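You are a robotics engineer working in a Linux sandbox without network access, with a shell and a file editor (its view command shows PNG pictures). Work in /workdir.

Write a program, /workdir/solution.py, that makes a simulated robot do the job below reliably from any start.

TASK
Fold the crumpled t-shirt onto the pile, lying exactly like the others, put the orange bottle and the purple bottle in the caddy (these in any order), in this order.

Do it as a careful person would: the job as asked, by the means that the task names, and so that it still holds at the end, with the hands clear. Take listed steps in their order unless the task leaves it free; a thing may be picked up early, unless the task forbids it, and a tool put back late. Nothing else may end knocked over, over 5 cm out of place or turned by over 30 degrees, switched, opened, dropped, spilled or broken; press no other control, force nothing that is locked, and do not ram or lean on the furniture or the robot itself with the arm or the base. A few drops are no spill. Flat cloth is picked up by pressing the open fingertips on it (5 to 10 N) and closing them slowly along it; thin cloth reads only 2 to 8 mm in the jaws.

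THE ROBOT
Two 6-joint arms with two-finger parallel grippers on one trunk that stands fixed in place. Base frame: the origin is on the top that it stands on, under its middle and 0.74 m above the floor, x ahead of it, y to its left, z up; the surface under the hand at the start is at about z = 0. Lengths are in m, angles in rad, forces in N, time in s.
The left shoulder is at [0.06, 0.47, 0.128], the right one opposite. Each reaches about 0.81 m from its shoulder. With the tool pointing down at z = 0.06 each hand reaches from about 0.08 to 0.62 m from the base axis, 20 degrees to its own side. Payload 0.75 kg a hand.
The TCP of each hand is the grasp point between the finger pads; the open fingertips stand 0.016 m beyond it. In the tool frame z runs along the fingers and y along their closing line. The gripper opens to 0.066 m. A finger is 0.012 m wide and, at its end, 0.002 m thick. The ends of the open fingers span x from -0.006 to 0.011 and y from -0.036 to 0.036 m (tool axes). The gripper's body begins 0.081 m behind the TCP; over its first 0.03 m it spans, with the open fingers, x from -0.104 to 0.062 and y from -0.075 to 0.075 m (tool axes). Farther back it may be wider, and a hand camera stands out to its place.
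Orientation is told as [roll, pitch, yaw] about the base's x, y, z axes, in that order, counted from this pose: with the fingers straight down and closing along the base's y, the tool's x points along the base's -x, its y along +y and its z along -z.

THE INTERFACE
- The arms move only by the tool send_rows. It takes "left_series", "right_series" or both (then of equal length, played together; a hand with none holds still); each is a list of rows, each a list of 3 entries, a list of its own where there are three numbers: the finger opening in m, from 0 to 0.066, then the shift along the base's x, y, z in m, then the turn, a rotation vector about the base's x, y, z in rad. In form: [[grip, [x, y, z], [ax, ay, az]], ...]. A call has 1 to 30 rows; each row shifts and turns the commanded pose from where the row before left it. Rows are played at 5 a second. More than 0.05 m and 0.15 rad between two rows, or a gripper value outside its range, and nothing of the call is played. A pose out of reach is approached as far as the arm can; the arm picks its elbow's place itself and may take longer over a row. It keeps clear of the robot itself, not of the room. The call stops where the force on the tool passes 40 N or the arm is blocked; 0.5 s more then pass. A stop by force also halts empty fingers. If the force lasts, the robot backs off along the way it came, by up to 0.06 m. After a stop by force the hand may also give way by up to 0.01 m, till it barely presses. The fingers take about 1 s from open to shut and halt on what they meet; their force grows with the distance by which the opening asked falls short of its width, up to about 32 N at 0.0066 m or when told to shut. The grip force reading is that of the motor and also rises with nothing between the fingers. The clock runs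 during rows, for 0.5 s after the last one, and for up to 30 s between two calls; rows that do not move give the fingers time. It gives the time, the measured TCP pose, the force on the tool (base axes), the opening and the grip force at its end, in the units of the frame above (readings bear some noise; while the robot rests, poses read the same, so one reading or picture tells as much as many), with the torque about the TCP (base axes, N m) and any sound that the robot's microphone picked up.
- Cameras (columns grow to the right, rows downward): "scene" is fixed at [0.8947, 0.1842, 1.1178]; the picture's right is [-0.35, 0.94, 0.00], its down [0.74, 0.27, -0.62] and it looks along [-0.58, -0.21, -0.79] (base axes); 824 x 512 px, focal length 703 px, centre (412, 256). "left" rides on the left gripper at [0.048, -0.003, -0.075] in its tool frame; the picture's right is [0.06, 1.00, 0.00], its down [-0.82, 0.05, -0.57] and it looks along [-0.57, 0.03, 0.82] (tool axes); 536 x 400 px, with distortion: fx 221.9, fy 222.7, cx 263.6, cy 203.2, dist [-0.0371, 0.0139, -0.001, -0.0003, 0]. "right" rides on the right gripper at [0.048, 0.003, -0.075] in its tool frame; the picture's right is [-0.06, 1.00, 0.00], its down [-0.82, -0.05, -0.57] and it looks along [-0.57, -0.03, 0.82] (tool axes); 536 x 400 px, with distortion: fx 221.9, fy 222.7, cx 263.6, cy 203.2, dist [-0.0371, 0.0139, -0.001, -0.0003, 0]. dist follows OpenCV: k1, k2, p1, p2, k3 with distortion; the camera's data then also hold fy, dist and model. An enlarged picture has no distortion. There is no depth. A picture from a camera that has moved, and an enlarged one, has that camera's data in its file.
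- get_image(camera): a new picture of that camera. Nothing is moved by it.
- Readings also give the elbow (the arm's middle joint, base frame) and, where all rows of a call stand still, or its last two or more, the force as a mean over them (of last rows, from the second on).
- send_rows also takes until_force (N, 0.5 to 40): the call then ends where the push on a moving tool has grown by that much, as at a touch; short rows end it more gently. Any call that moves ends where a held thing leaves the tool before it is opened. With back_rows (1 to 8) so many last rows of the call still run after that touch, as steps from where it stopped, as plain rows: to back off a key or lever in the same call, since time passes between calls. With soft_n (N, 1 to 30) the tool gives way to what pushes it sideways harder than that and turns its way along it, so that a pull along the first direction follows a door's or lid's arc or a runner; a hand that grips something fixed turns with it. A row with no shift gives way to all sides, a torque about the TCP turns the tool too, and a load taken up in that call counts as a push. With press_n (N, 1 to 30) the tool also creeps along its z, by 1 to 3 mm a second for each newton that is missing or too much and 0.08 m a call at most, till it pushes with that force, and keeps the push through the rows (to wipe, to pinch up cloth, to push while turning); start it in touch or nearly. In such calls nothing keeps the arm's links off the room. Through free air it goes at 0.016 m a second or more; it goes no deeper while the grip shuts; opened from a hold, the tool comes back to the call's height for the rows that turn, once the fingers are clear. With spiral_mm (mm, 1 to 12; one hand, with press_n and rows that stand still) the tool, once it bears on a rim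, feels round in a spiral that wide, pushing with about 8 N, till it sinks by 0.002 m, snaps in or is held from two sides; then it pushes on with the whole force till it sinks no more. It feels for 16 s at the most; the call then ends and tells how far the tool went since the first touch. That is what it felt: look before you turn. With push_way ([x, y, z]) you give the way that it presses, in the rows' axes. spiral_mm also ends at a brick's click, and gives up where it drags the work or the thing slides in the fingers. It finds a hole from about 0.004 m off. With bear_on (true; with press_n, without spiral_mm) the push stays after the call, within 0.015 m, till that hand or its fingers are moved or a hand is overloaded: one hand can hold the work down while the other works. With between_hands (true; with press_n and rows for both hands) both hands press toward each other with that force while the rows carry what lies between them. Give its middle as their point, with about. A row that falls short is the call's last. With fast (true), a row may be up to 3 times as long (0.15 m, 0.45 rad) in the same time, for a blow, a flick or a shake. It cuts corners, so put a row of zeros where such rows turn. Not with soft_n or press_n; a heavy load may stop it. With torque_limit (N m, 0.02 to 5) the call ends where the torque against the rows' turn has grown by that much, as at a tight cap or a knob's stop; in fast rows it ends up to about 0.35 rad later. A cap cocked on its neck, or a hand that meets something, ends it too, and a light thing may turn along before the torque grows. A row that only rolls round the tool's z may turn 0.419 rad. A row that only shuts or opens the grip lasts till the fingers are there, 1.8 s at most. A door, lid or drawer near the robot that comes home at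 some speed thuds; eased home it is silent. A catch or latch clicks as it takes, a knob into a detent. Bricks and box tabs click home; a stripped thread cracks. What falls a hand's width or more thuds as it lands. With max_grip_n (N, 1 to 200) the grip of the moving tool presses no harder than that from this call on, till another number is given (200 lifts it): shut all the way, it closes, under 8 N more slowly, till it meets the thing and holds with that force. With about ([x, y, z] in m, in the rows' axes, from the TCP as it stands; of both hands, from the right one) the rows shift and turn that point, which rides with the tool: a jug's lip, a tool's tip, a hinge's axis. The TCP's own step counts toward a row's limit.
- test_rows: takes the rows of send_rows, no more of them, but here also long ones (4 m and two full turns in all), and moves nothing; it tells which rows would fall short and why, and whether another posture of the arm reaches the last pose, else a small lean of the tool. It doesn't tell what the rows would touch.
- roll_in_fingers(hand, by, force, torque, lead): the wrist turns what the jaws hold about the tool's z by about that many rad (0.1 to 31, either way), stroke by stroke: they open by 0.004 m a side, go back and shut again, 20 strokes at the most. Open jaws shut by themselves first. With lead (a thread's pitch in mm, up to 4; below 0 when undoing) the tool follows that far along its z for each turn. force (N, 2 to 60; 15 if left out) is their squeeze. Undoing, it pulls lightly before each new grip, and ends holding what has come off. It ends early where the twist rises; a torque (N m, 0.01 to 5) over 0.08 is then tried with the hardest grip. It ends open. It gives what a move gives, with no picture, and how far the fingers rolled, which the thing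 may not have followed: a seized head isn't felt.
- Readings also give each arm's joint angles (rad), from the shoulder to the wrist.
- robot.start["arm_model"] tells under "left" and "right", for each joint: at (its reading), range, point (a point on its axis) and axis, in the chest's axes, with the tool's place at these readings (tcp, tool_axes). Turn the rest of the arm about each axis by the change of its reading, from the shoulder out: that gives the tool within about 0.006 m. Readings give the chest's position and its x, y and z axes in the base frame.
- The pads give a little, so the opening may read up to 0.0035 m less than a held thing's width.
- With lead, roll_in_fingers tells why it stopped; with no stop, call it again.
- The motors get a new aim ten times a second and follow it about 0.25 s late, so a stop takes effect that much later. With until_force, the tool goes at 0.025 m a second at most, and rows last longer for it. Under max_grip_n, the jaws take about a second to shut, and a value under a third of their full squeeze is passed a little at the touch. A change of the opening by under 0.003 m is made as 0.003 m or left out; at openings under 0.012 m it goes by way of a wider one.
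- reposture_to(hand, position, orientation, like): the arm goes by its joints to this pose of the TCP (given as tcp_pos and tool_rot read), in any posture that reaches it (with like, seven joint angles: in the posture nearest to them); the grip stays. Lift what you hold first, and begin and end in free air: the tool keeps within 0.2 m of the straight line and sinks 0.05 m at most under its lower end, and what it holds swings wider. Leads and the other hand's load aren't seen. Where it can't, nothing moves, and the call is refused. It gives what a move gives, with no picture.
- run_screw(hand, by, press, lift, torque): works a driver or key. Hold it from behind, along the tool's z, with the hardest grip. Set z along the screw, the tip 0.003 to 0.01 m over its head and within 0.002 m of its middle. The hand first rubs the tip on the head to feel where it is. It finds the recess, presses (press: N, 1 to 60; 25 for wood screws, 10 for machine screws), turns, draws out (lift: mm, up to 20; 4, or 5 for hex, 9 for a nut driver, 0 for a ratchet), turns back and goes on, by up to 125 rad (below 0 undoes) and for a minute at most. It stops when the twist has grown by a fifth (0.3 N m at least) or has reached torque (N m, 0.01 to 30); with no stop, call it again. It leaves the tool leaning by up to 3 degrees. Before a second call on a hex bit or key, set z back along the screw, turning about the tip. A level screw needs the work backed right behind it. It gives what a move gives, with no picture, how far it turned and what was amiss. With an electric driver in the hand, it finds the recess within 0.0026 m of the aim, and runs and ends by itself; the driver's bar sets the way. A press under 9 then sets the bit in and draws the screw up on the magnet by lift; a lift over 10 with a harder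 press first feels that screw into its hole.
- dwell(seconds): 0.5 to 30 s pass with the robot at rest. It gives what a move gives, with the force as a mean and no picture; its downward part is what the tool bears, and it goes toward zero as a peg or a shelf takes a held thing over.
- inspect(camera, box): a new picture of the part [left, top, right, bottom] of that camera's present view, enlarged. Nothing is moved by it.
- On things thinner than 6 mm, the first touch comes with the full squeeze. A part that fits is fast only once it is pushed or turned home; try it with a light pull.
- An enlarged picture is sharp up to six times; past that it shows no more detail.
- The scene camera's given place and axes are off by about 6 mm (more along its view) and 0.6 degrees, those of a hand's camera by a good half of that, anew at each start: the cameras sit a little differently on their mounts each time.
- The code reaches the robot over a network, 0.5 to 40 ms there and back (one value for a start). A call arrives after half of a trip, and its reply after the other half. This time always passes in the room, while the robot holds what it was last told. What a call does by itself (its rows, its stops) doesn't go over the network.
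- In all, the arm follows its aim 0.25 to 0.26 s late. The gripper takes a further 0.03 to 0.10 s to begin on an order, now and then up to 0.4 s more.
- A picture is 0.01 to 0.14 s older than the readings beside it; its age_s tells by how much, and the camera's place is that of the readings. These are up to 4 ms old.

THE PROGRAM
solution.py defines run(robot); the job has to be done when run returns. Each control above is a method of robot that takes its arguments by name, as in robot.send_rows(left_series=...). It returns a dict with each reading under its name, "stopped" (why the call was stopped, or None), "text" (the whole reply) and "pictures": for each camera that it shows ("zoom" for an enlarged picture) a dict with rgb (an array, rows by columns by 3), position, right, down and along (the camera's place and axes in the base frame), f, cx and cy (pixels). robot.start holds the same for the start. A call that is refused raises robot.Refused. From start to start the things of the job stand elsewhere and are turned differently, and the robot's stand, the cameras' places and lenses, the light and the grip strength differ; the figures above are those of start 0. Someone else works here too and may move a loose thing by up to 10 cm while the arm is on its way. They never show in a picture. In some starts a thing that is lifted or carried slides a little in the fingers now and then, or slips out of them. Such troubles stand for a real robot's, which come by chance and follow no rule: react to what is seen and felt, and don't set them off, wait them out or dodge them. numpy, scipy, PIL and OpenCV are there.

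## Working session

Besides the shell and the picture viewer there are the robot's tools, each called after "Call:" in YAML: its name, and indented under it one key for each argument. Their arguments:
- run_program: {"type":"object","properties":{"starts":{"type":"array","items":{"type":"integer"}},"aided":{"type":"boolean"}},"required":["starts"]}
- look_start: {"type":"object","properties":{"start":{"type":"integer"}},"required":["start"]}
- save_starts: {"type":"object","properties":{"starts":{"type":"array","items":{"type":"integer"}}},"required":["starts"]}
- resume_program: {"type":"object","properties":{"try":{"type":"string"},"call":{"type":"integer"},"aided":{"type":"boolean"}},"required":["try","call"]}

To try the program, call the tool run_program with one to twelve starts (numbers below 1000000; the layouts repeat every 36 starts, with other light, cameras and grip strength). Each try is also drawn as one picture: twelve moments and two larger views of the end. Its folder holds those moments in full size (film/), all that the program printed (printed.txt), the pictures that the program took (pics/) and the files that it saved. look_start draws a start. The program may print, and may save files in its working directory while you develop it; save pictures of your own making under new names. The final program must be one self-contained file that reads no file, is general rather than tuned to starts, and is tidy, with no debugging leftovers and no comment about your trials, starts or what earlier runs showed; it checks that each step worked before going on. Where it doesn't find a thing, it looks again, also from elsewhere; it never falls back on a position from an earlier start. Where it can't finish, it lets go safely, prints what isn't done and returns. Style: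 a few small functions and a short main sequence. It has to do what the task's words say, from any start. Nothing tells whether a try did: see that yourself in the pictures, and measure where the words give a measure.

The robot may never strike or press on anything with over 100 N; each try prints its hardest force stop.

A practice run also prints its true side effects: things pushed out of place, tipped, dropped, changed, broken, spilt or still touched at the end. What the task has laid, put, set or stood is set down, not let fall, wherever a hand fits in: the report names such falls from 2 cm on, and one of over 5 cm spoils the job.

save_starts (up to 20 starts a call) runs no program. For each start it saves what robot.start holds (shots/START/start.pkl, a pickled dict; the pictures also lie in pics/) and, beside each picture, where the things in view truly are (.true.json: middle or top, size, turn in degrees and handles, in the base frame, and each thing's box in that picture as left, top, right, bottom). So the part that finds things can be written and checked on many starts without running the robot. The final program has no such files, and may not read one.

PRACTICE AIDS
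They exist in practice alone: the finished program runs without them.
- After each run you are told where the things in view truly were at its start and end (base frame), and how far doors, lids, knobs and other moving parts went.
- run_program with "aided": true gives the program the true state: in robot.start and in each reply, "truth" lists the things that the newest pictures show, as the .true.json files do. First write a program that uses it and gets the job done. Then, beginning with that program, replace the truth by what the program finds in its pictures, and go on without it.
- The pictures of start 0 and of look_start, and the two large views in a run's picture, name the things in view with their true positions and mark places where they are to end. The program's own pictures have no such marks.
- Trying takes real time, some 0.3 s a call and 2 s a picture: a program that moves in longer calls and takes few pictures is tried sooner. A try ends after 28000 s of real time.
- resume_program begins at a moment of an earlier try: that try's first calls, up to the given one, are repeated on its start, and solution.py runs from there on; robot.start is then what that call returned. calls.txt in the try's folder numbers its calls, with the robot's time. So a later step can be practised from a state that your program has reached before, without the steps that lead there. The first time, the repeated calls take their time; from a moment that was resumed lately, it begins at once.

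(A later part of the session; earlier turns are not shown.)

View /workdir/runs/003_start1/pics/000_scene.png

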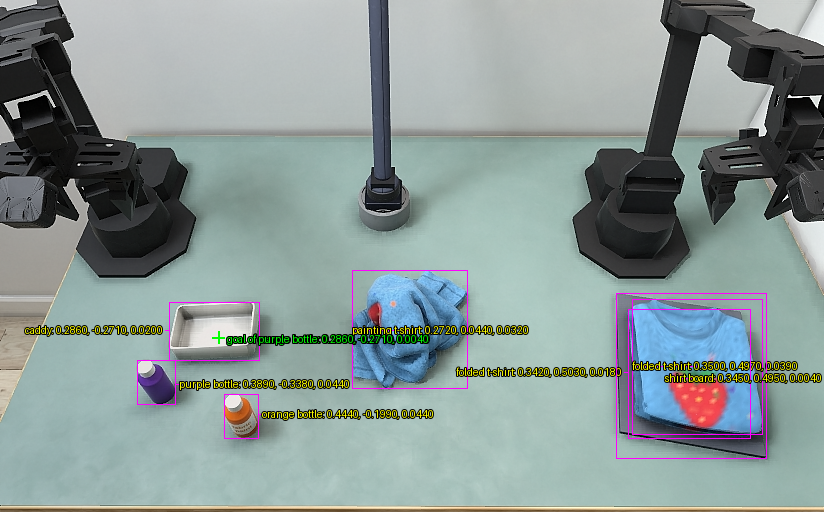

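```bash
cd /workdir; cat > tools_starts.py <<'E'
import json, pickle, numpy as np
ids=list(range(38))+[72,73]
for i in ids:
    seen={}
    for c in ('scene','left','right'):
        for t in json.load(open(f'shots/{i}/pics/000_{c}.true.json'))['things']:
            seen.setdefault(t['name'],t)
    s=pickle.load(open(f'shots/{i}/start.pkl','rb'))
    t=seen['painting t-shirt']; c=np.array(t['centre']); n=np.array(t['neck'])
    a=np.arctan2(*(n-c)[1::-1])-np.pi
    R=np.array([[np.cos(a),np.sin(a)],[-np.sin(a),np.cos(a)]])
    oc=(np.array(t['own_corners'])[:,:2]-c[:2])@R.T
    p=seen.get('shirt board')
    print(i,'heap',c[:2],int(np.degrees(a))%360, np.round(oc*1000).astype(int).tolist(),'board',p and (p['centre'][:2],p['yaw']),'cad',seen['caddy']['centre'][:2],'L',np.round(s['left_tcp_pos'],2),'R',np.round(s['right_tcp_pos'],2),'f',int(s['pictures']['scene']['f']), s['arm_model']['left']['point'][0][:2], sorted(set(seen)-{'painting t-shirt','orange bottle','purple bottle','caddy','paint caddy','shirt board','folded t-shirt'}))
E
python3 tools_starts.py; cat shots/1/pics/000_scene.true.json
```

```text
0 heap [0.289 0.098] 330 [[76, 25], [8, -1], [-74, 83], [73, -60]] board None cad [0.241, -0.174] L [0.35 0.07 0.26] R [ 0.3  -0.18  0.24] f 703 [0.06, 0.47] []
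1 heap [0.272 0.044] 356 [[75, 26], [7, -1], [-74, 83], [74, -59]] board ([0.345, 0.495], 79.0) cad [0.286, -0.271] L [0.3  0.47 0.32] R [ 0.31 -0.33  0.34] f 614 [0.06, 0.47] []
2 heap [0.261 0.126] 348 [[76, 24], [8, -2], [-74, 83], [73, -61]] board None cad [0.263, -0.24] L [0.29 0.02 0.24] R [ 0.33 -0.31  0.3 ] f 703 [0.06, 0.47] []
3 heap [0.359 0.074] 348 [[75, 26], [7, 0], [-75, 83], [73, -59]] board None cad [0.258, -0.292] L [0.29 0.01 0.24] R [ 0.4  -0.41  0.28] f 703 [0.06, 0.47] []
4 heap [0.283 0.006] 352 [[76, 25], [7, -2], [-73, 83], [74, -61]] board ([0.32, 0.428], 77.0) cad [0.257, -0.357] L [0.4  0.47 0.2 ] R [ 0.25 -0.34  0.36] f 703 [0.06, 0.47] []
5 heap [0.36  0.081] 5 [[75, 26], [7, -2], [-75, 82], [73, -59]] board ([0.374, 0.462], 65.0) cad [0.27, -0.267] L [0.4  0.47 0.2 ] R [ 0.28 -0.39  0.37] f 605 [0.06, 0.47] []
6 heap [0.239 0.181] 342 [[75, 24], [7, -2], [-73, 83], [73, -60]] board None cad [0.229, -0.238] L [0.29 0.01 0.24] R [ 0.3  -0.29  0.33] f 703 [0.06, 0.47] []
7 heap [0.247 0.173] 342 [[75, 24], [7, -2], [-73, 83], [72, -61]] board None cad [0.252, -0.222] L [0.35 0.05 0.24] R [ 0.33 -0.26  0.27] f 703 [0.06, 0.47] []
8 heap [0.351 0.151] 330 [[75, 24], [7, -2], [-73, 83], [73, -61]] board ([0.352, 0.492], 69.0) cad [0.271, -0.223] L [0.3  0.47 0.32] R [ 0.28 -0.21  0.32] f 689 [0.06, 0.47] []
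9 heap [0.367 0.071] 2 [[76, 25], [8, -1], [-74, 84], [74, -60]] board None cad [0.255, -0.269] L [0.29 0.01 0.24] R [ 0.32 -0.34  0.32] f 703 [0.06, 0.47] []
10 heap [0.348 0.175] 9 [[76, 26], [8, -1], [-74, 83], [74, -59]] board None cad [0.269, -0.187] L [0.35 0.06 0.24] R [ 0.28 -0.21  0.29] f 703 [0.06, 0.47] []
11 heap [0.271 0.149] 334 [[76, 27], [8, 0], [-75, 82], [75, -59]] board None cad [0.259, -0.226] L [0.35 0.06 0.24] R [ 0.29 -0.2   0.31] f 703 [0.06, 0.47] []
12 heap [0.255 0.171] 321 [[76, 24], [7, -2], [-74, 83], [73, -60]] board ([0.329, 0.49], 92.0) cad [0.192, -0.233] L [0.4  0.47 0.2 ] R [ 0.3  -0.38  0.36] f 663 [0.06, 0.47] []
13 heap [0.225 0.161] 342 [[75, 24], [7, -2], [-73, 83], [72, -61]] board None cad [0.227, -0.235] L [0.29 0.03 0.24] R [ 0.28 -0.22  0.32] f 703 [0.06, 0.47] []
14 heap [0.217 0.073] 10 [[76, 25], [8, -1], [-73, 84], [73, -60]] board ([0.33, 0.421], 71.0) cad [0.208, -0.322] L [0.4  0.47 0.2 ] R [ 0.29 -0.3   0.34] f 618 [0.06, 0.47] []
15 heap [0.343 0.082] 338 [[75, 24], [7, -1], [-73, 84], [73, -60]] board None cad [0.22, -0.24] L [0.29 0.03 0.24] R [ 0.31 -0.28  0.26] f 703 [0.06, 0.47] []
16 heap [0.337 0.104] 337 [[75, 25], [7, -1], [-75, 83], [74, -59]] board None cad [0.226, -0.259] L [0.35 0.07 0.24] R [ 0.33 -0.25  0.27] f 703 [0.06, 0.47] []
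17 heap [0.232 0.045] 325 [[76, 25], [7, -1], [-74, 84], [73, -59]] board None cad [0.236, -0.239] L [0.29 0.01 0.24] R [ 0.28 -0.31  0.33] f 703 [0.06, 0.47] []
18 heap [0.265 0.144] 352 [[76, 26], [7, -1], [-73, 84], [74, -60]] board None cad [0.27, -0.218] L [0.35 0.07 0.24] R [ 0.31 -0.28  0.3 ] f 703 [0.06, 0.47] []
19 heap [0.249 0.207] 334 [[76, 25], [7, -1], [-73, 84], [73, -59]] board None cad [0.255, -0.255] L [0.29 0.02 0.24] R [ 0.38 -0.26  0.24] f 703 [0.06, 0.47] []
20 heap [ 0.321 -0.028] 346 [[76, 24], [8, -2], [-73, 83], [74, -60]] board ([0.301, 0.421], 75.0) cad [0.282, -0.269] L [0.4  0.47 0.26] R [ 0.4  -0.44  0.27] f 703 [0.06, 0.47] []
21 heap [0.284 0.189] 334 [[76, 25], [7, -1], [-74, 84], [73, -59]] board None cad [0.301, -0.24] L [0.28 0.05 0.27] R [ 0.28 -0.22  0.3 ] f 624 [0.06, 0.47] []
22 heap [0.35  0.122] 330 [[76, 24], [7, -2], [-74, 83], [73, -60]] board None cad [0.25, -0.266] L [0.28 0.06 0.28] R [ 0.35 -0.23  0.24] f 703 [0.06, 0.47] []
23 heap [0.347 0.088] 330 [[76, 24], [7, -2], [-74, 83], [73, -60]] board ([0.341, 0.427], 105.0) cad [0.248, -0.321] L [0.4  0.47 0.26] R [ 0.33 -0.34  0.27] f 703 [0.06, 0.47] []
24 heap [0.272 0.12 ] 342 [[75, 24], [7, -2], [-74, 83], [73, -61]] board None cad [0.262, -0.238] L [0.29 0.03 0.24] R [ 0.32 -0.27  0.24] f 703 [0.06, 0.47] []
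25 heap [0.14  0.128] 6 [[75, 25], [7, -1], [-74, 83], [73, -60]] board None cad [0.132, -0.25] L [0.29 0.02 0.24] R [ 0.34 -0.25  0.27] f 703 [0.06, 0.47] []
26 heap [0.238 0.121] 1 [[75, 25], [7, -1], [-74, 83], [73, -60]] board None cad [0.223, -0.236] L [0.28 0.08 0.27] R [ 0.34 -0.24  0.27] f 703 [0.06, 0.47] []
27 heap [0.363 0.124] 345 [[76, 25], [8, -2], [-73, 83], [74, -61]] board ([0.363, 0.511], 107.0) cad [0.259, -0.235] L [0.4  0.47 0.23] R [ 0.34 -0.24  0.24] f 703 [0.06, 0.47] []
28 heap [0.244 0.05 ] 331 [[76, 24], [8, -1], [-74, 84], [73, -61]] board None cad [0.231, -0.327] L [0.29 0.01 0.24] R [ 0.27 -0.32  0.36] f 703 [0.06, 0.47] []
29 heap [0.237 0.206] 3 [[76, 26], [8, -1], [-74, 82], [74, -59]] board None cad [0.223, -0.268] L [0.35 0.05 0.24] R [ 0.3  -0.18  0.27] f 703 [0.06, 0.47] []
30 heap [0.306 0.181] 330 [[76, 25], [8, -1], [-74, 83], [73, -60]] board None cad [0.222, -0.234] L [0.34 0.1  0.24] R [ 0.28 -0.22  0.3 ] f 703 [0.06, 0.47] []
31 heap [0.299 0.202] 323 [[76, 26], [7, -1], [-74, 83], [74, -59]] board None cad [0.279, -0.194] L [0.35 0.07 0.24] R [ 0.27 -0.76  0.23] f 703 [0.06, 0.47] []
32 heap [0.367 0.119] 351 [[76, 25], [7, -2], [-73, 82], [74, -61]] board None cad [0.243, -0.204] L [0.34 0.09 0.24] R [ 0.3  -0.18  0.24] f 537 [0.06, 0.47] []
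33 heap [0.276 0.149] 321 [[76, 24], [7, -2], [-73, 83], [73, -60]] board None cad [0.259, -0.178] L [0.34 0.09 0.24] R [ 0.35 -0.23  0.24] f 703 [0.06, 0.47] []
34 heap [0.287 0.141] 352 [[76, 24], [7, -2], [-72, 83], [73, -61]] board None cad [0.247, -0.232] L [0.29 0.03 0.24] R [ 0.28 -0.31  0.33] f 703 [0.06, 0.47] []
35 heap [0.272 0.078] 322 [[76, 24], [7, -2], [-74, 83], [72, -61]] board None cad [0.246, -0.19] L [0.34 0.07 0.24] R [ 0.32 -0.27  0.29] f 532 [0.06, 0.47] []
36 heap [0.289 0.098] 330 [[76, 24], [8, -1], [-74, 83], [73, -60]] board None cad [0.241, -0.174] L [0.34 0.09 0.24] R [ 0.31 -0.28  0.3 ] f 703 [0.06, 0.47] []
37 heap [0.272 0.044] 356 [[75, 26], [7, -1], [-74, 83], [74, -59]] board None cad [0.286, -0.271] L [0.35 0.05 0.24] R [ 0.33 -0.26  0.29] f 703 [0.06, 0.47] []
72 heap [0.289 0.098] 330 [[76, 24], [8, -1], [-74, 83], [73, -60]] board None cad [0.241, -0.174] L [0.29 0.03 0.26] R [ 0.36 -0.22  0.24] f 703 [0.06, 0.47] []
73 heap [0.272 0.044] 356 [[75, 26], [7, -1], [-74, 83], [74, -59]] board ([0.345, 0.495], 79.0) cad [0.286, -0.271] L [0.4  0.47 0.27] R [ 0.33 -0.26  0.27] f 608 [0.06, 0.47] []
{"time_s": 0.0, "things": [{"name": "painting t-shirt", "centre": [0.272, 0.044, 0.032], "corners": [[0.381, 0.014, 0.004], [0.202, 0.152, 0.009], [0.165, 0.069, 0.002], [0.361, -0.04, 0.003]], "top_z": 0.111, "own_corners": [[0.349, 0.064, 0.001], [0.279, 0.042, 0.001], [0.205, 0.133, 0.001], [0.341, -0.021, 0.001]], "lies_open": 0.2, "neck": [0.185, 0.051, 0.005], "box": [352, 270, 467, 388]}, {"name": "orange bottle", "centre": [0.444, -0.199, 0.044], "size": [0.038, 0.038, 0.088], "yaw": 108.0, "tilt": 0, "foot_top_z": [0.0, 0.088], "box": [224, 394, 258, 438]}, {"name": "paint caddy", "top": [0.286, -0.271, 0.004], "size": [0.124, 0.079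], "yaw": -86.0}, {"name": "purple bottle", "centre": [0.389, -0.338, 0.044], "size": [0.038, 0.038, 0.088], "yaw": -79.0, "tilt": 0, "foot_top_z": [0.0, 0.088], "box": [137, 360, 175, 404]}, {"name": "folded t-shirt", "centre": [0.35, 0.497, 0.039], "size": [0.189, 0.229, 0.021], "yaw": 80.0, "tilt": 0, "foot_top_z": [0.029, 0.05], "box": [632, 299, 762, 434]}, {"name": "folded t-shirt", "centre": [0.342, 0.503, 0.018], "size": [0.189, 0.229, 0.021], "yaw": 79.0, "tilt": 0, "foot_top_z": [0.006, 0.03], "box": [628, 309, 750, 438]}, {"name": "shirt board", "centre": [0.345, 0.495, 0.004], "size": [0.21, 0.26, 0.008], "yaw": 79.0, "tilt": 0, "foot_top_z": [0.0, 0.008], "box": [616, 293, 766, 458]}, {"name": "caddy", "centre": [0.286, -0.271, 0.02], "size": [0.13, 0.085, 0.04], "yaw": -86.0, "tilt": 0, "foot_top_z": [0.0, 0.04], "box": [169, 302, 259, 360]}]}
```

```bash
cd /workdir; cat > solution.py <<'E'
import numpy as np, time, os, sys
def run(robot):
    print(os.getcwd(), os.listdir('.'), sys.version)
    print([m for m in dir(robot) if not m.startswith('_')])
    print(robot.start.get('truth'))
    t=time.time()
    r=robot.inspect(camera='scene', box=[335,255,485,405]); print(time.time()-t, r['text'], {k:(v if k!='rgb' else v.shape) for k,v in r['pictures']['zoom'].items()})
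    r=robot.inspect(camera='scene', box=[600,280,790,470])
    t=time.time()
    r=robot.send_rows(left_series=[[0.066,[0,-0.04,0],[0,0,0]]]*10)
    print(time.time()-t, r['text'], r.keys(), r['pictures'].keys())
    t=time.time()
    r=robot.get_image(camera='left'); print(time.time()-t, r['text'], r.keys())
    t=time.time()
    r=robot.dwell(seconds=2); print(time.time()-t, r['text'])
    r=robot.test_rows(left_series=[[0.066,[0,-0.5,0],[0,0,0]]]); print(r)
E
```

```text
(no output)
```

Call:
run_program:
  starts: [1]
  aided: true

```text
start 1: the program ran to its end; ended at 5 s after 6 calls; force stops 0; side effects: none; picture: runs/004_start1/film.png
truly, at the start (base frame, m): painting t-shirt middle [0.272, 0.044, 0.032], its own corners (two of the hem, then the upper outer ends) [[0.349, 0.064, 0.001], [0.279, 0.042, 0.001], [0.205, 0.133, 0.001], [0.341, -0.021, 0.001]], the middle of its top edge [0.185, 0.051, 0.005], 20% lying open; orange bottle middle [0.444, -0.199, 0.044], turned 108.0 degrees; paint caddy top [0.286, -0.271, 0.004], turned -86.0 degrees; purple bottle middle [0.389, -0.338, 0.044], turned -79.0 degrees; folded t-shirt middle [0.35, 0.497, 0.039], turned 80.0 degrees; folded t-shirt middle [0.342, 0.503, 0.018], turned 79.0 degrees; shirt board middle [0.345, 0.495, 0.004], turned 79.0 degrees; caddy middle [0.286, -0.271, 0.02], turned -86.0 degrees
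truly, at the end (base frame, m): painting t-shirt middle [0.272, 0.044, 0.032], its own corners (two of the hem, then the upper outer ends) [[0.349, 0.064, 0.001], [0.279, 0.042, 0.001], [0.205, 0.133, 0.001], [0.341, -0.021, 0.001]], the middle of its top edge [0.185, 0.051, 0.005], 20% lying open; orange bottle middle [0.444, -0.199, 0.044], turned 108.0 degrees; paint caddy top [0.286, -0.271, 0.004], turned -86.0 degrees; purple bottle middle [0.389, -0.338, 0.044], turned -79.0 degrees; caddy middle [0.286, -0.271, 0.02], turned -86.0 degrees
joint angles', 'left_elbow', 'left hand out of reach, approached as far as the arm can', 'right_tcp_pos', 'right_tool_rot', 'right_ft_force', 'right_moment', 'right_gripper_width', 'right_grip_force', 'right_joint angles', 'right_elbow', "left joints allow a turn about the tool's z of", 'chest position', 'chest axes', 'truth', 'pictures']) dict_keys([])
0.9755394458770752 taken dict_keys(['stopped', 'text', 'taken', 'truth', 'pictures'])
1.6532580852508545 time_s: 5.2
left_tcp_pos: [0.3026, 0.0841, 0.3175]
left_tool_rot: [0.018, 0.011, -0.002]
left_ft_force: [2.0, -2.6, 2.0]
left_mean force: [1.95, -2.68, 2.19]
left_moment: [0.03, 0.08, -0.04]
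left_gripper_width: 0.0659
left_grip_force: 0.0
left_joint angles: [1.011, 0.567, 0.0, 0.407, -0.002, 2.187, 1.009]
left_elbow: [0.1719, 0.291, 0.3491]
right_tcp_pos: [0.313, -0.3292, 0.3369]
right_tool_rot: [-0.005, 0.012, 0.002]
right_ft_force: [-0.1, 0.3, 0.1]
right_mean force: [-0.43, 0.05, -0.4]
right_moment: [0.01, -0.05, 0.0]
right_gripper_width: 0.0659
right_grip_force: 0.1
right_joint angles: [0.506, -0.161, 0.0, 1.382, 0.002, 1.936, 0.506]
right_elbow: [0.0689, -0.465, 0.434]
chest position: [-0.0001, 0.0001, 0.1282]
chest axes: [[1.0, 0.0, 0.0], [0.0, 1.0, 0.0], [0.0, 0.0, 1.0]]
{'stopped': None, 'text': 'left hand would fall short: row 1 (row 1: joint 5 at its end (1 is at the shoulder); short by 0.498 m and 0.0 rad; no clear posture reaches the last pose from here)', 'left hand would fall short': 'row 1 (row 1: joint 5 at its end (1 is at the shoulder); short by 0.498 m and 0.0 rad; no clear posture reaches the last pose from here)', 'truth': [{'name': 'painting t-shirt', 'centre': [0.272, 0.044, 0.032], 'corners': [[0.381, 0.014, 0.004], [0.202, 0.152, 0.009], [0.165, 0.069, 0.002], [0.361, -0.04, 0.003]], 'top_z': 0.111, 'own_corners': [[0.349, 0.064, 0.001], [0.279, 0.042, 0.001], [0.205, 0.133, 0.001], [0.341, -0.021, 0.001]], 'lies_open': 0.2, 'neck': [0.185, 0.051, 0.005]}, {'name': 'orange bottle', 'centre': [0.444, -0.199, 0.044], 'size': [0.038, 0.038, 0.088], 'yaw': 108.0, 'tilt': 0, 'foot_top_z': [0.0, 0.088]}, {'name': 'paint caddy', 'top': [0.286, -0.271, 0.004], 'size': [0.124, 0.079], 'yaw': -86.0}, {'name': 'purple bottle', 'centre': [0.389, -0.338, 0.044], 'size': [0.038, 0.038, 0.088], 'yaw': -79.0, 'tilt': 0, 'foot_top_z': [0.0, 0.088]}, {'name': 'caddy', 'centre': [0.286, -0.271, 0.02], 'size': [0.13, 0.085, 0.04], 'yaw': -86.0, 'tilt': 0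, 'foot_top_z': [0.0, 0.04]}], 'pictures': {}}
```

```bash
cd /workdir; ls -R runs | head -60
```

```text
runs:
003_start1
004_start1

runs/003_start1:
pics

runs/003_start1/pics:
000_left.json
000_left.png
000_right.json
000_right.png
000_scene.json
000_scene.png

runs/004_start1:
calls.txt
film
film.png
pics
printed.txt
solution.py

runs/004_start1/film:
00_0s.png
01_0s.png
02_0s.png
03_5s.png
04_5s.png
05_5s.png
06_5s.png
07_5s.png
08_5s.png
09_5s.png
10_5s.png
11_5s.png

runs/004_start1/pics:
000_left.json
000_left.png
000_right.json
000_right.png
000_scene.json
000_scene.png
001_zoom.json
001_zoom.png
002_zoom.json
002_zoom.png
004_left.json
004_left.png
```

```bash
cd /workdir; cat runs/004_start1/calls.txt; cut -c1-900 runs/004_start1/printed.txt | head -60
```

```text
1 0.1 s inspect
2 0.1 s inspect
3 2.7 s send_rows
4 2.7 s get_image
5 5.2 s dwell
6 5.3 s test_rows
/workdir/runs/004_start1 ['.link', 'solution.py', 'printed.txt', 'pics'] 3.13.15 (main, Aug  5 2026, 12:25:43) [GCC 15.3.0]
['Refused', 'start']
[{'name': 'painting t-shirt', 'centre': [0.272, 0.044, 0.032], 'corners': [[0.381, 0.014, 0.004], [0.202, 0.152, 0.009], [0.165, 0.069, 0.002], [0.361, -0.04, 0.003]], 'top_z': 0.111, 'own_corners': [[0.349, 0.064, 0.001], [0.279, 0.042, 0.001], [0.205, 0.133, 0.001], [0.341, -0.021, 0.001]], 'lies_open': 0.2, 'neck': [0.185, 0.051, 0.005]}, {'name': 'orange bottle', 'centre': [0.444, -0.199, 0.044], 'size': [0.038, 0.038, 0.088], 'yaw': 108.0, 'tilt': 0, 'foot_top_z': [0.0, 0.088]}, {'name': 'paint caddy', 'top': [0.286, -0.271, 0.004], 'size': [0.124, 0.079], 'yaw': -86.0}, {'name': 'purple bottle', 'centre': [0.389, -0.338, 0.044], 'size': [0.038, 0.038, 0.088], 'yaw': -79.0, 'tilt': 0, 'foot_top_z': [0.0, 0.088]}, {'name': 'folded t-shirt', 'centre':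 [0.35, 0.497, 0.039], 'size': [0.189, 0.229, 0.021], 'yaw': 80.0, 'tilt': 0, 'foot_top_z': [0.029, 0.05]}, {'name': 'folded t-shirt', '
1.1433582305908203 3.41 times; it has an f, cx and cy of its own {'position': array([0.8302, 0.0548, 0.8931]), 'right': array([-5.e-04,  1.e+00,  0.e+00]), 'down': array([ 7.776e-01,  4.000e-04, -6.288e-01]), 'along': array([-6.288e-01, -3.000e-04, -7.776e-01]), 'f': 2096.2, 'cx': 418.8, 'cy': 3.4, 'age_s': 0.066, 'rgb': (512, 824, 3)}
1.9795210361480713 time_s: 2.7
left_tcp_pos: [0.3014, 0.0851, 0.3201]
left_tool_rot: [0.016, 0.011, -0.002]
left_ft_force: [0.4, -1.7, 0.2]
left_moment: [0.08, 0.08, -0.07]
left_gripper_width: 0.0659
left_grip_force: 0.0
left_joint angles: [1.011, 0.567, 0.0, 0.396, 0.002, 2.197, 1.007]
left_elbow: [0.173, 0.2909, 0.349]
left hand out of reach, approached as far as the arm can: row 10 (row 10: joint 5 at its end (1 is at the shoulder); short by 0.016 m and 0.0 rad)
right_tcp_pos: [0.3131, -0.3292, 0.3369]
right_tool_rot: [-0.005, 0.012, 0.002]
right_ft_force: [0.4, -0.5, -0.3]
right_moment: [0.01, -0.07, 0.01]
right_gripper_width: 0.0659
right_grip_force: 0.0
right_joint angles: [0.506, -0.162, 0.0, 1.382, 0.002, 1.936, 0.506]
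right_elbow: [0.0689, -0.465, 0.434]
left joints allow a turn about the tool's z of: [4.014, -1.92]
chest position: [-0.0001, 0.0001, 0.1282]
chest axes: [[1.0, 0.0, 0.0], [0.0, 1.0, 0.0], [0.0, 0.0, 1.0]] dict_keys(['stopped', 'text', 'time_s', 'left_tcp_pos', 'left_tool_rot', 'left_ft_force', 'left_moment', 'left_gripper_width', 'left_grip_force', 'left_joint angles', 'left_elbow', 'left hand out of reach, approached as far as the arm can', 'right_tcp_pos', 'right_tool_rot', 'right_ft_force', 'right_moment', 'right_gripper_width', 'right_grip_force', 'right_joint angles', 'right_elbow', "left joints allow a turn about the tool's z of", 'chest position', 'chest axes', 'truth', 'pictures']) dict_keys([])
0.9755394458770752 taken dict_keys(['stopped', 'text', 'taken', 'truth', 'pictures'])
1.6532580852508545 time_s: 5.2
left_tcp_pos: [0.3026, 0.0841, 0.3175]
left_tool_rot: [0.018, 0.011, -0.002]
left_ft_force: [2.0, -2.6, 2.0]
left_mean force: [1.95, -2.68, 2.19]
left_moment: [0.03, 0.08, -0.04]
left_gripper_width: 0.0659
left_grip_force: 0.0
left_joint angles: [1.011, 0.567, 0.0, 0.407, -0.002, 2.187, 1.009]
left_elbow: [0.1719, 0.291, 0.3491]
right_tcp_pos: [0.313, -0.3292, 0.3369]
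right_tool_rot: [-0.005, 0.012, 0.002]
right_ft_force: [-0.1, 0.3, 0.1]
right_mean force: [-0.43, 0.05, -0.4]
right_moment: [0.01, -0.05, 0.0]
right_gripper_width: 0.0659
right_grip_force: 0.1
right_joint angles: [0.506, -0.161, 0.0, 1.382, 0.002, 1.936, 0.506]
right_elbow: [0.0689, -0.465, 0.434]
chest position: [-0.0001, 0.0001, 0.1282]
chest axes: [[1.0, 0.0, 0.0], [0.0, 1.0, 0.0], [0.0, 0.0, 1.0]]
{'stopped': None, 'text': 'left hand would fall short: row 1 (row 1: joint 5 at its end (1 is at the shoulder); short by 0.498 m and 0.0 rad; no clear posture reaches the last pose from here)', 'left hand would fall short': 'row 1 (row 1: joint 5 at its end (1 is at the shoulder); short by 0.498 m and 0.0 rad; no clear posture reaches the last pose from here)', 'truth': [{'name': 'painting t-shirt', 'centre': [0.272, 0.044, 0.032], 'corners': [[0.381, 0.014, 0.004], [0.202, 0.152, 0.009], [0.165, 0.069, 0.002], [0.361, -0.04, 0.003]], 'top_z': 0.111, 'own_corners': [[0.349, 0.064, 0.001], [0.279, 0.042, 0.001], [0.205, 0.133, 0.001], [0.341, -0.021, 0.001]], 'lies_open': 0.2, 'neck': [0.185, 0.051, 0.005]}, {'name': 'orange bottle', 'centre': [0.444, -0.199, 0.044], 'size': [0.038, 0.038, 0.088], 'yaw': 108.0, 'tilt': 0, 'foot_top_z': [0.0, 0.088]}, {'name': 'paint caddy', 'top': [0.286,
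```

View /workdir/runs/004_start1/film.png

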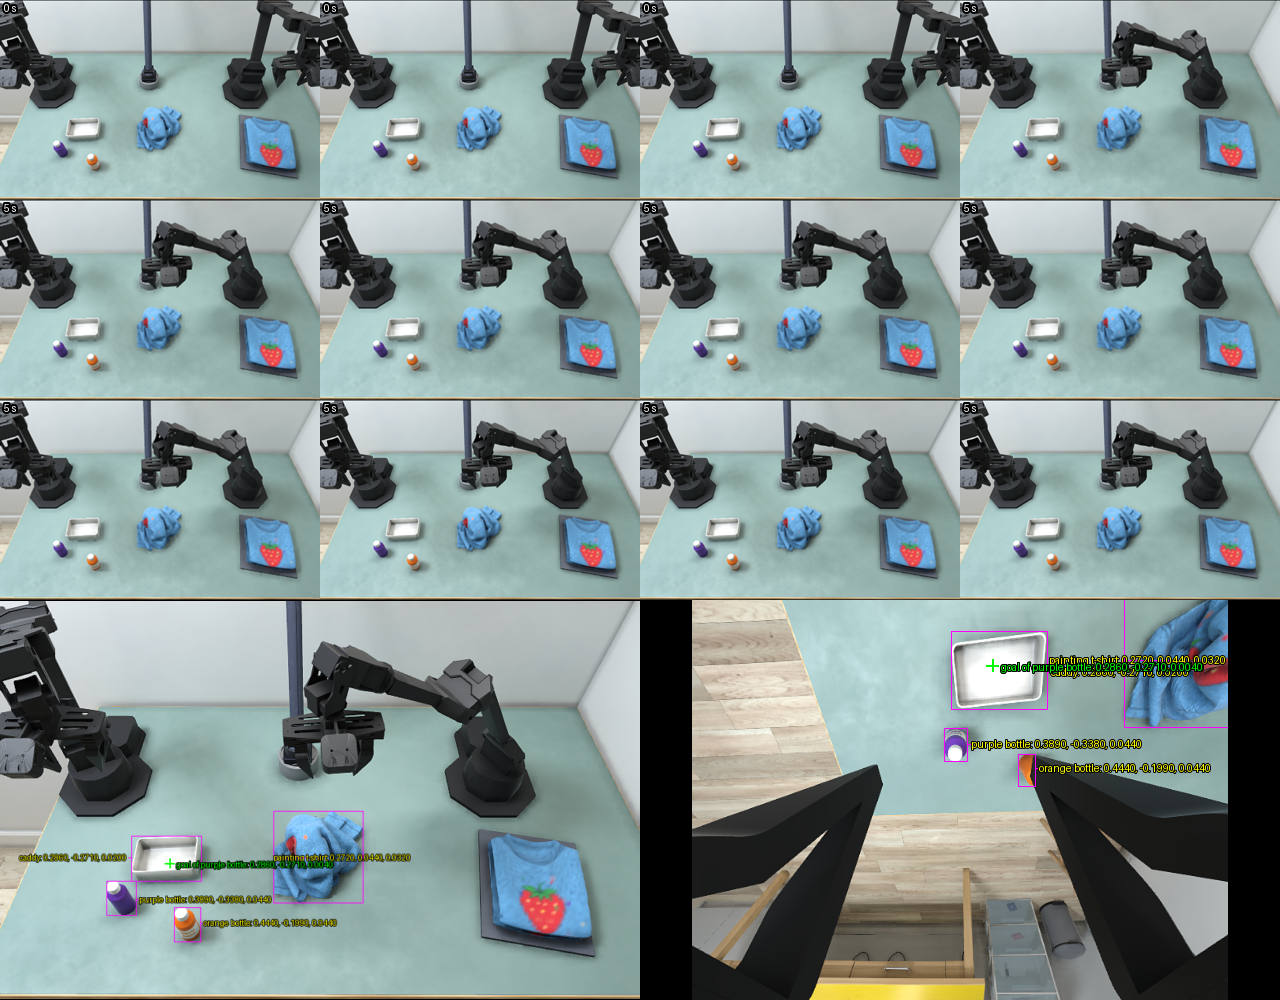

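View /workdir/runs/004_start1/pics/001_zoom.png

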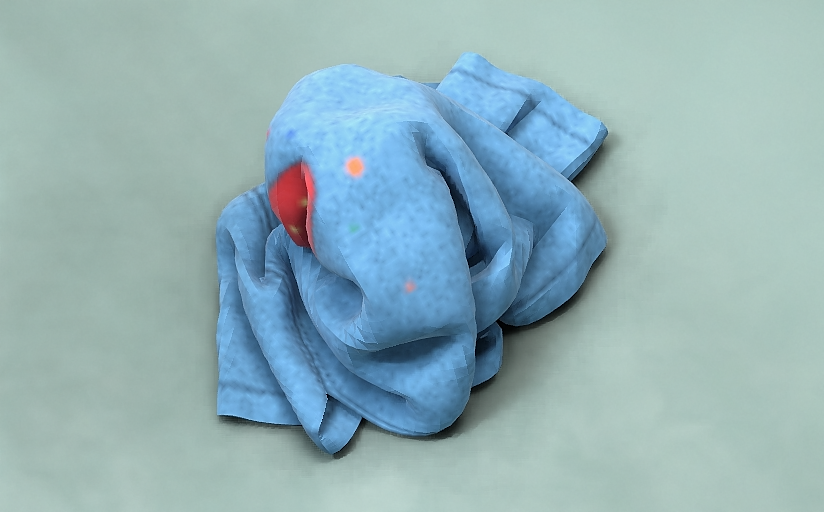

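View /workdir/runs/004_start1/pics/002_zoom.png

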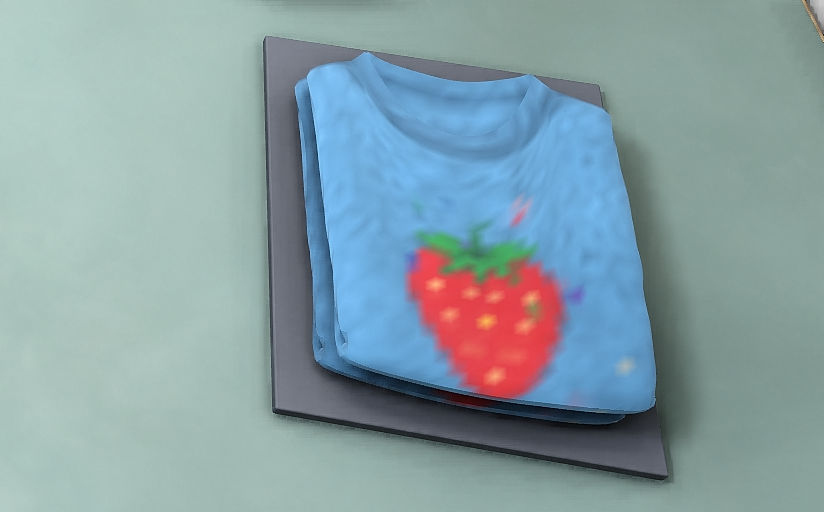

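```bash
mkdir -p /workdir/dev && cd /workdir/dev && cat > base.py <<'E'
import numpy as np, cv2, time, pickle, os, json
from scipy.spatial.transform import Rotation as Rot
np.set_printoptions(precision=4, suppress=True, linewidth=150)
OPEN=0.066
DOWN=np.diag([-1.,1.,-1.])
SH={'left':np.array([0.06,0.47,0.128]),'right':np.array([0.06,-0.47,0.128])}
def rpy2R(r): return Rot.from_euler('xyz',r).as_matrix()@DOWN
def R2rpy(R): return Rot.from_matrix(R@DOWN).as_euler('xyz')
def rv(v): return Rot.from_rotvec(v).as_matrix()
def V(*a): return np.array(a,float)
def unit(v): v=np.asarray(v,float); return v/np.linalg.norm(v)
def tool(yaw=0., lean=0., toward=0.):
    """yaw about z, then lean the finger direction by `lean` toward azimuth `toward` (deg)"""
    yaw,lean,toward=np.radians([yaw,lean,toward])
    return rv(lean*V(np.sin(toward),-np.cos(toward),0))@rv([0,0,yaw])@DOWN
def azim(h,p): return np.degrees(np.arctan2(p[1]-SH[h][1],p[0]-SH[h][0]))
def margin(h,p,R):
    """(reach slack m, wrist pitch rad)"""
    w=np.asarray(p)-0.2*R[:,2]-SH[h]; d=np.linalg.norm(w); r=np.hypot(*w[:2])
    a,b=0.3058,0.3
    c=np.clip((b*b+d*d-a*a)/(2*b*d),-1,1)
    el=np.arctan2(w[2],r)-np.arccos(c)
    f=V(*(w[:2]/r*np.cos(el)),np.sin(el))
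    return a+b-d, np.arccos(np.clip(f@R[:,2],-1,1))
def project(cam,P):
    P=np.asarray(P,float)-cam['position']
    z=P@cam['along']; z=np.where(z<1e-3,1e-3,z)
    x=P@cam['right']/z; y=P@cam['down']/z
    if 'dist' in cam:
        k1,k2,p1,p2,k3=cam['dist']; r2=x*x+y*y; g=1+k1*r2+k2*r2*r2
        x,y=x*g+2*p1*x*y+p2*(r2+2*x*x), y*g+p1*(r2+2*y*y)+2*p2*x*y
    return np.stack([cam['f']*x+cam['cx'],cam.get('fy',cam['f'])*y+cam['cy']],-1)
def rays(cam,uv):
    uv=np.asarray(uv,float); sh=uv.shape[:-1]
    K=np.array([[cam['f'],0,cam['cx']],[0,cam.get('fy',cam['f']),cam['cy']],[0,0,1]])
    xy=cv2.undistortPoints(uv.reshape(-1,1,2),K,np.asarray(cam.get('dist',np.zeros(5)),float)).reshape(*sh,2)
    return xy[...,:1]*cam['right']+xy[...,1:]*cam['down']+cam['along']
def on_plane(cam,uv,z=0.):
    d=rays(cam,uv); return cam['position']+d*((z-cam['position'][2])/d[...,2:])
def topview(cam,z=0.,x0=-0.1,x1=0.7,y0=-0.6,y1=0.75,res=0.0015):
    X,Y=np.meshgrid(np.arange(x0,x1,res),np.arange(y0,y1,res),indexing='ij')
    uv=project(cam,np.stack([X,Y,np.full_like(X,z)],-1)).astype(np.float32)
    return cv2.remap(cam['rgb'],uv[...,0],uv[...,1],cv2.INTER_LINEAR)
def grid(im,x0,y0,res,step=0.1):
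    im=im.copy(); H,W=im.shape[:2]
    for x in np.arange(np.ceil(x0/step-1e-6)*step,x0+H*res,step):
        r=int(round((x-x0)/res)); im[min(r,H-1),::3]=(255,255,0); cv2.putText(im,f'{x:.2f}',(0,r-2),0,0.4,(255,255,0),1)
    for y in np.arange(np.ceil(y0/step-1e-6)*step,y0+W*res,step):
        c=int(round((y-y0)/res)); im[::3,min(c,W-1)]=(255,255,0); cv2.putText(im,f'{y:.2f}',(c+2,10),0,0.4,(255,255,0),1)
    return im
def loadpic(path):
    cam={k:(np.array(v) if isinstance(v,list) else v) for k,v in json.load(open(path.replace('.png','.json'))).items()}
    cam['rgb']=cv2.imread(path)[...,::-1].copy(); return cam
def save(path,rgb): cv2.imwrite(path,np.ascontiguousarray(rgb[...,::-1]) if rgb.ndim==3 else rgb)

class Bot:
    def __init__(s,robot,state=None):
        s.r=robot; s.last=robot.start; s.n=0; s.t0=time.time(); s.mem={}
        if state:
            d=pickle.load(open(state,'rb')); s.cmd=d['cmd']; s.n=d['n']; s.last=d['last']; s.mem=d.get('mem',{})
        else:
            s.cmd={h:[np.array(s.last[h+'_tcp_pos']),rpy2R(s.last[h+'_tool_rot']),OPEN] for h in SH}
    def dump(s):
        os.makedirs('st',exist_ok=True)
        pickle.dump(dict(cmd=s.cmd,n=s.n,last={k:v for k,v in s.last.items() if k!='pictures'},mem=s.mem),open(f'st/{s.n}.pkl','wb'))
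    def call(s,name,**kw):
        r=getattr(s.r,name)(**kw); s.n+=1
        if 'left_tcp_pos' in r: s.last=r
        if 'truth' in r: s.truth=r['truth']
        s.dump(); return r
    def pos(s,h): return np.array(s.last[h+'_tcp_pos'])
    def rot(s,h): return rpy2R(s.last[h+'_tool_rot'])
    def pic(s,c): return s.call('get_image',camera=c)['pictures'][c]
    def zoom(s,c,box): return s.call('inspect',camera=c,box=[int(v) for v in box])['pictures']['zoom']
    def shirt(s):
        for t in s.truth:
            if t['name']=='painting t-shirt': return t
    def log(s,tag=''):
        r=s.last; o=f"[{s.n}] {tag} t={r['time_s']} w={time.time()-s.t0:.0f}"
        for h in SH:
            o+=f" | {h[0]} {s.pos(h)} e{np.round((s.pos(h)-s.cmd[h][0])*1000).astype(int)} F{r[h+'_ft_force']} g{r[h+'_gripper_width']}/{r[h+'_grip_force']}"
        ex={k:v for k,v in r.items() if not(k.startswith(('left_','right_','chest')) or 'joints allow' in k or k in('text','pictures','truth','time_s')) and v is not None}
        print(o,ex or '',flush=True)
    def play(s,paths,tag='',**kw):
        """paths: hand -> list of (p,R,g), one a row"""
        n=max(len(v) for v in paths.values())
        for a in range(0,n,30):
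            args={}
            for h,path in paths.items():
                path=list(path)+[path[-1]]*(n-len(path)); rows=[]
                for p,R,g in path[a:a+30]:
                    c=s.cmd[h]
                    rows.append([float(g),(np.asarray(p)-c[0]).tolist(),Rot.from_matrix(R@c[1].T).as_rotvec().tolist()])
                    s.cmd[h]=[np.array(p,float),R,g]
                args[h+'_series']=rows
            r=s.call('send_rows',**args,**kw); s.log(tag)
            if r['stopped']: break
        return r
    def path(s,*ways,step=0.04,turn=0.14):
        """ways: dicts hand->(p,R,g) (None keeps), optional n/step"""
        hands=[h for h in SH if any(h in w for w in ways)]
        cur={h:list(s.cmd[h]) for h in hands}; out={h:[] for h in hands}
        for w in ways:
            tg={h:[c if t is None else t for c,t in zip(cur[h],(tuple(w.get(h,()))+(None,)*3)[:3])] for h in hands}
            n=w.get('n',1); d={}
            for h in hands:
                d[h]=(np.asarray(tg[h][0])-cur[h][0],Rot.from_matrix(tg[h][1]@cur[h][1].T).as_rotvec())
                n=max(n,int(np.ceil(max(np.linalg.norm(d[h][0])/w.get('step',step),np.linalg.norm(d[h][1])/w.get('turn',turn))-1e-9)))
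            for h in hands:
                for k in range(1,n+1):
                    out[h].append((cur[h][0]+d[h][0]*k/n,rv(d[h][1]*k/n)@cur[h][1],cur[h][2]+(tg[h][2]-cur[h][2])*k/n))
                cur[h]=list(out[h][-1])
        return out
    def go(s,*ways,step=0.04,turn=0.14,tag='',**kw):
        return s.play(s.path(*ways,step=step,turn=turn),tag=tag,**kw)
E
cat > ../mk.sh <<'E'
#!/bin/bash
cd /workdir; cat "$@" > solution.py; python3 -m py_compile solution.py && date
E
chmod +x ../mk.sh
cat > e1.py <<'E'
def run(robot):
    b=Bot(robot)
    # repeat zero rows: does sag accumulate?
    b.go({'left':(V(0.3,0.3,0.25),tool(0))},tag='a')
    for k in range(2): b.go({'left':(None,)},tag='zero')
    b.pic('left'); print(b.truth)
    # sleeves
    A=V(0.195,0.112,0.05); B=V(0.348,-0.022,0.05)
    up=V(0,0,0.1)
    RA=tool(-45); RB=tool(0,15,azim('right',B))
    b.go({'left':(A+up+V(0,0.03,0),RA,0.04),'right':(B+V(0,-0.05,0.12),RB,0.04)},tag='over')
    b.go({'left':(A,),'right':(B,)},tag='near')
    b.pic('left'); b.pic('right'); b.pic('scene')
    for k in range(6):
        b.go({'left':(A-V(0,0,0.02+0.005*k),),'right':(B-V(0,0,0.02+0.005*k),),'n':2},tag='down')
    b.pic('left'); b.pic('right'); b.pic('scene')
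E
cd ..; ./mk.sh dev/base.py dev/e1.py
python3 - <<'E'
import sys; sys.path.insert(0,'dev')
from base import *
print(margin('left',V(0.3014, 0.0851, 0.3201),rpy2R([0.016, 0.011, -0.002])))
print(tool(0,30,90)[:,2])
ims=[]
for i in [1,4,5,8,11,12,14,20,21,25,32,35]:
    c=loadpic(f'shots/{i}/pics/000_scene.png'); im=grid(topview(c,x0=-0.25,x1=0.75,y0=-0.7,y1=0.85,res=0.003),-0.25,-0.7,0.003); cv2.putText(im,str(i),(30,40),0,1,(255,0,0),2); ims.append(im)
save('view/tops.png',np.vstack([np.hstack(ims[k:k+3]) for k in (0,3,6,9)]))
E
```

```text
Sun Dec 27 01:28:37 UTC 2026
(np.float64(0.0027449081401740294), np.float64(2.2017984191099838))
[ 0.     0.5   -0.866]
```

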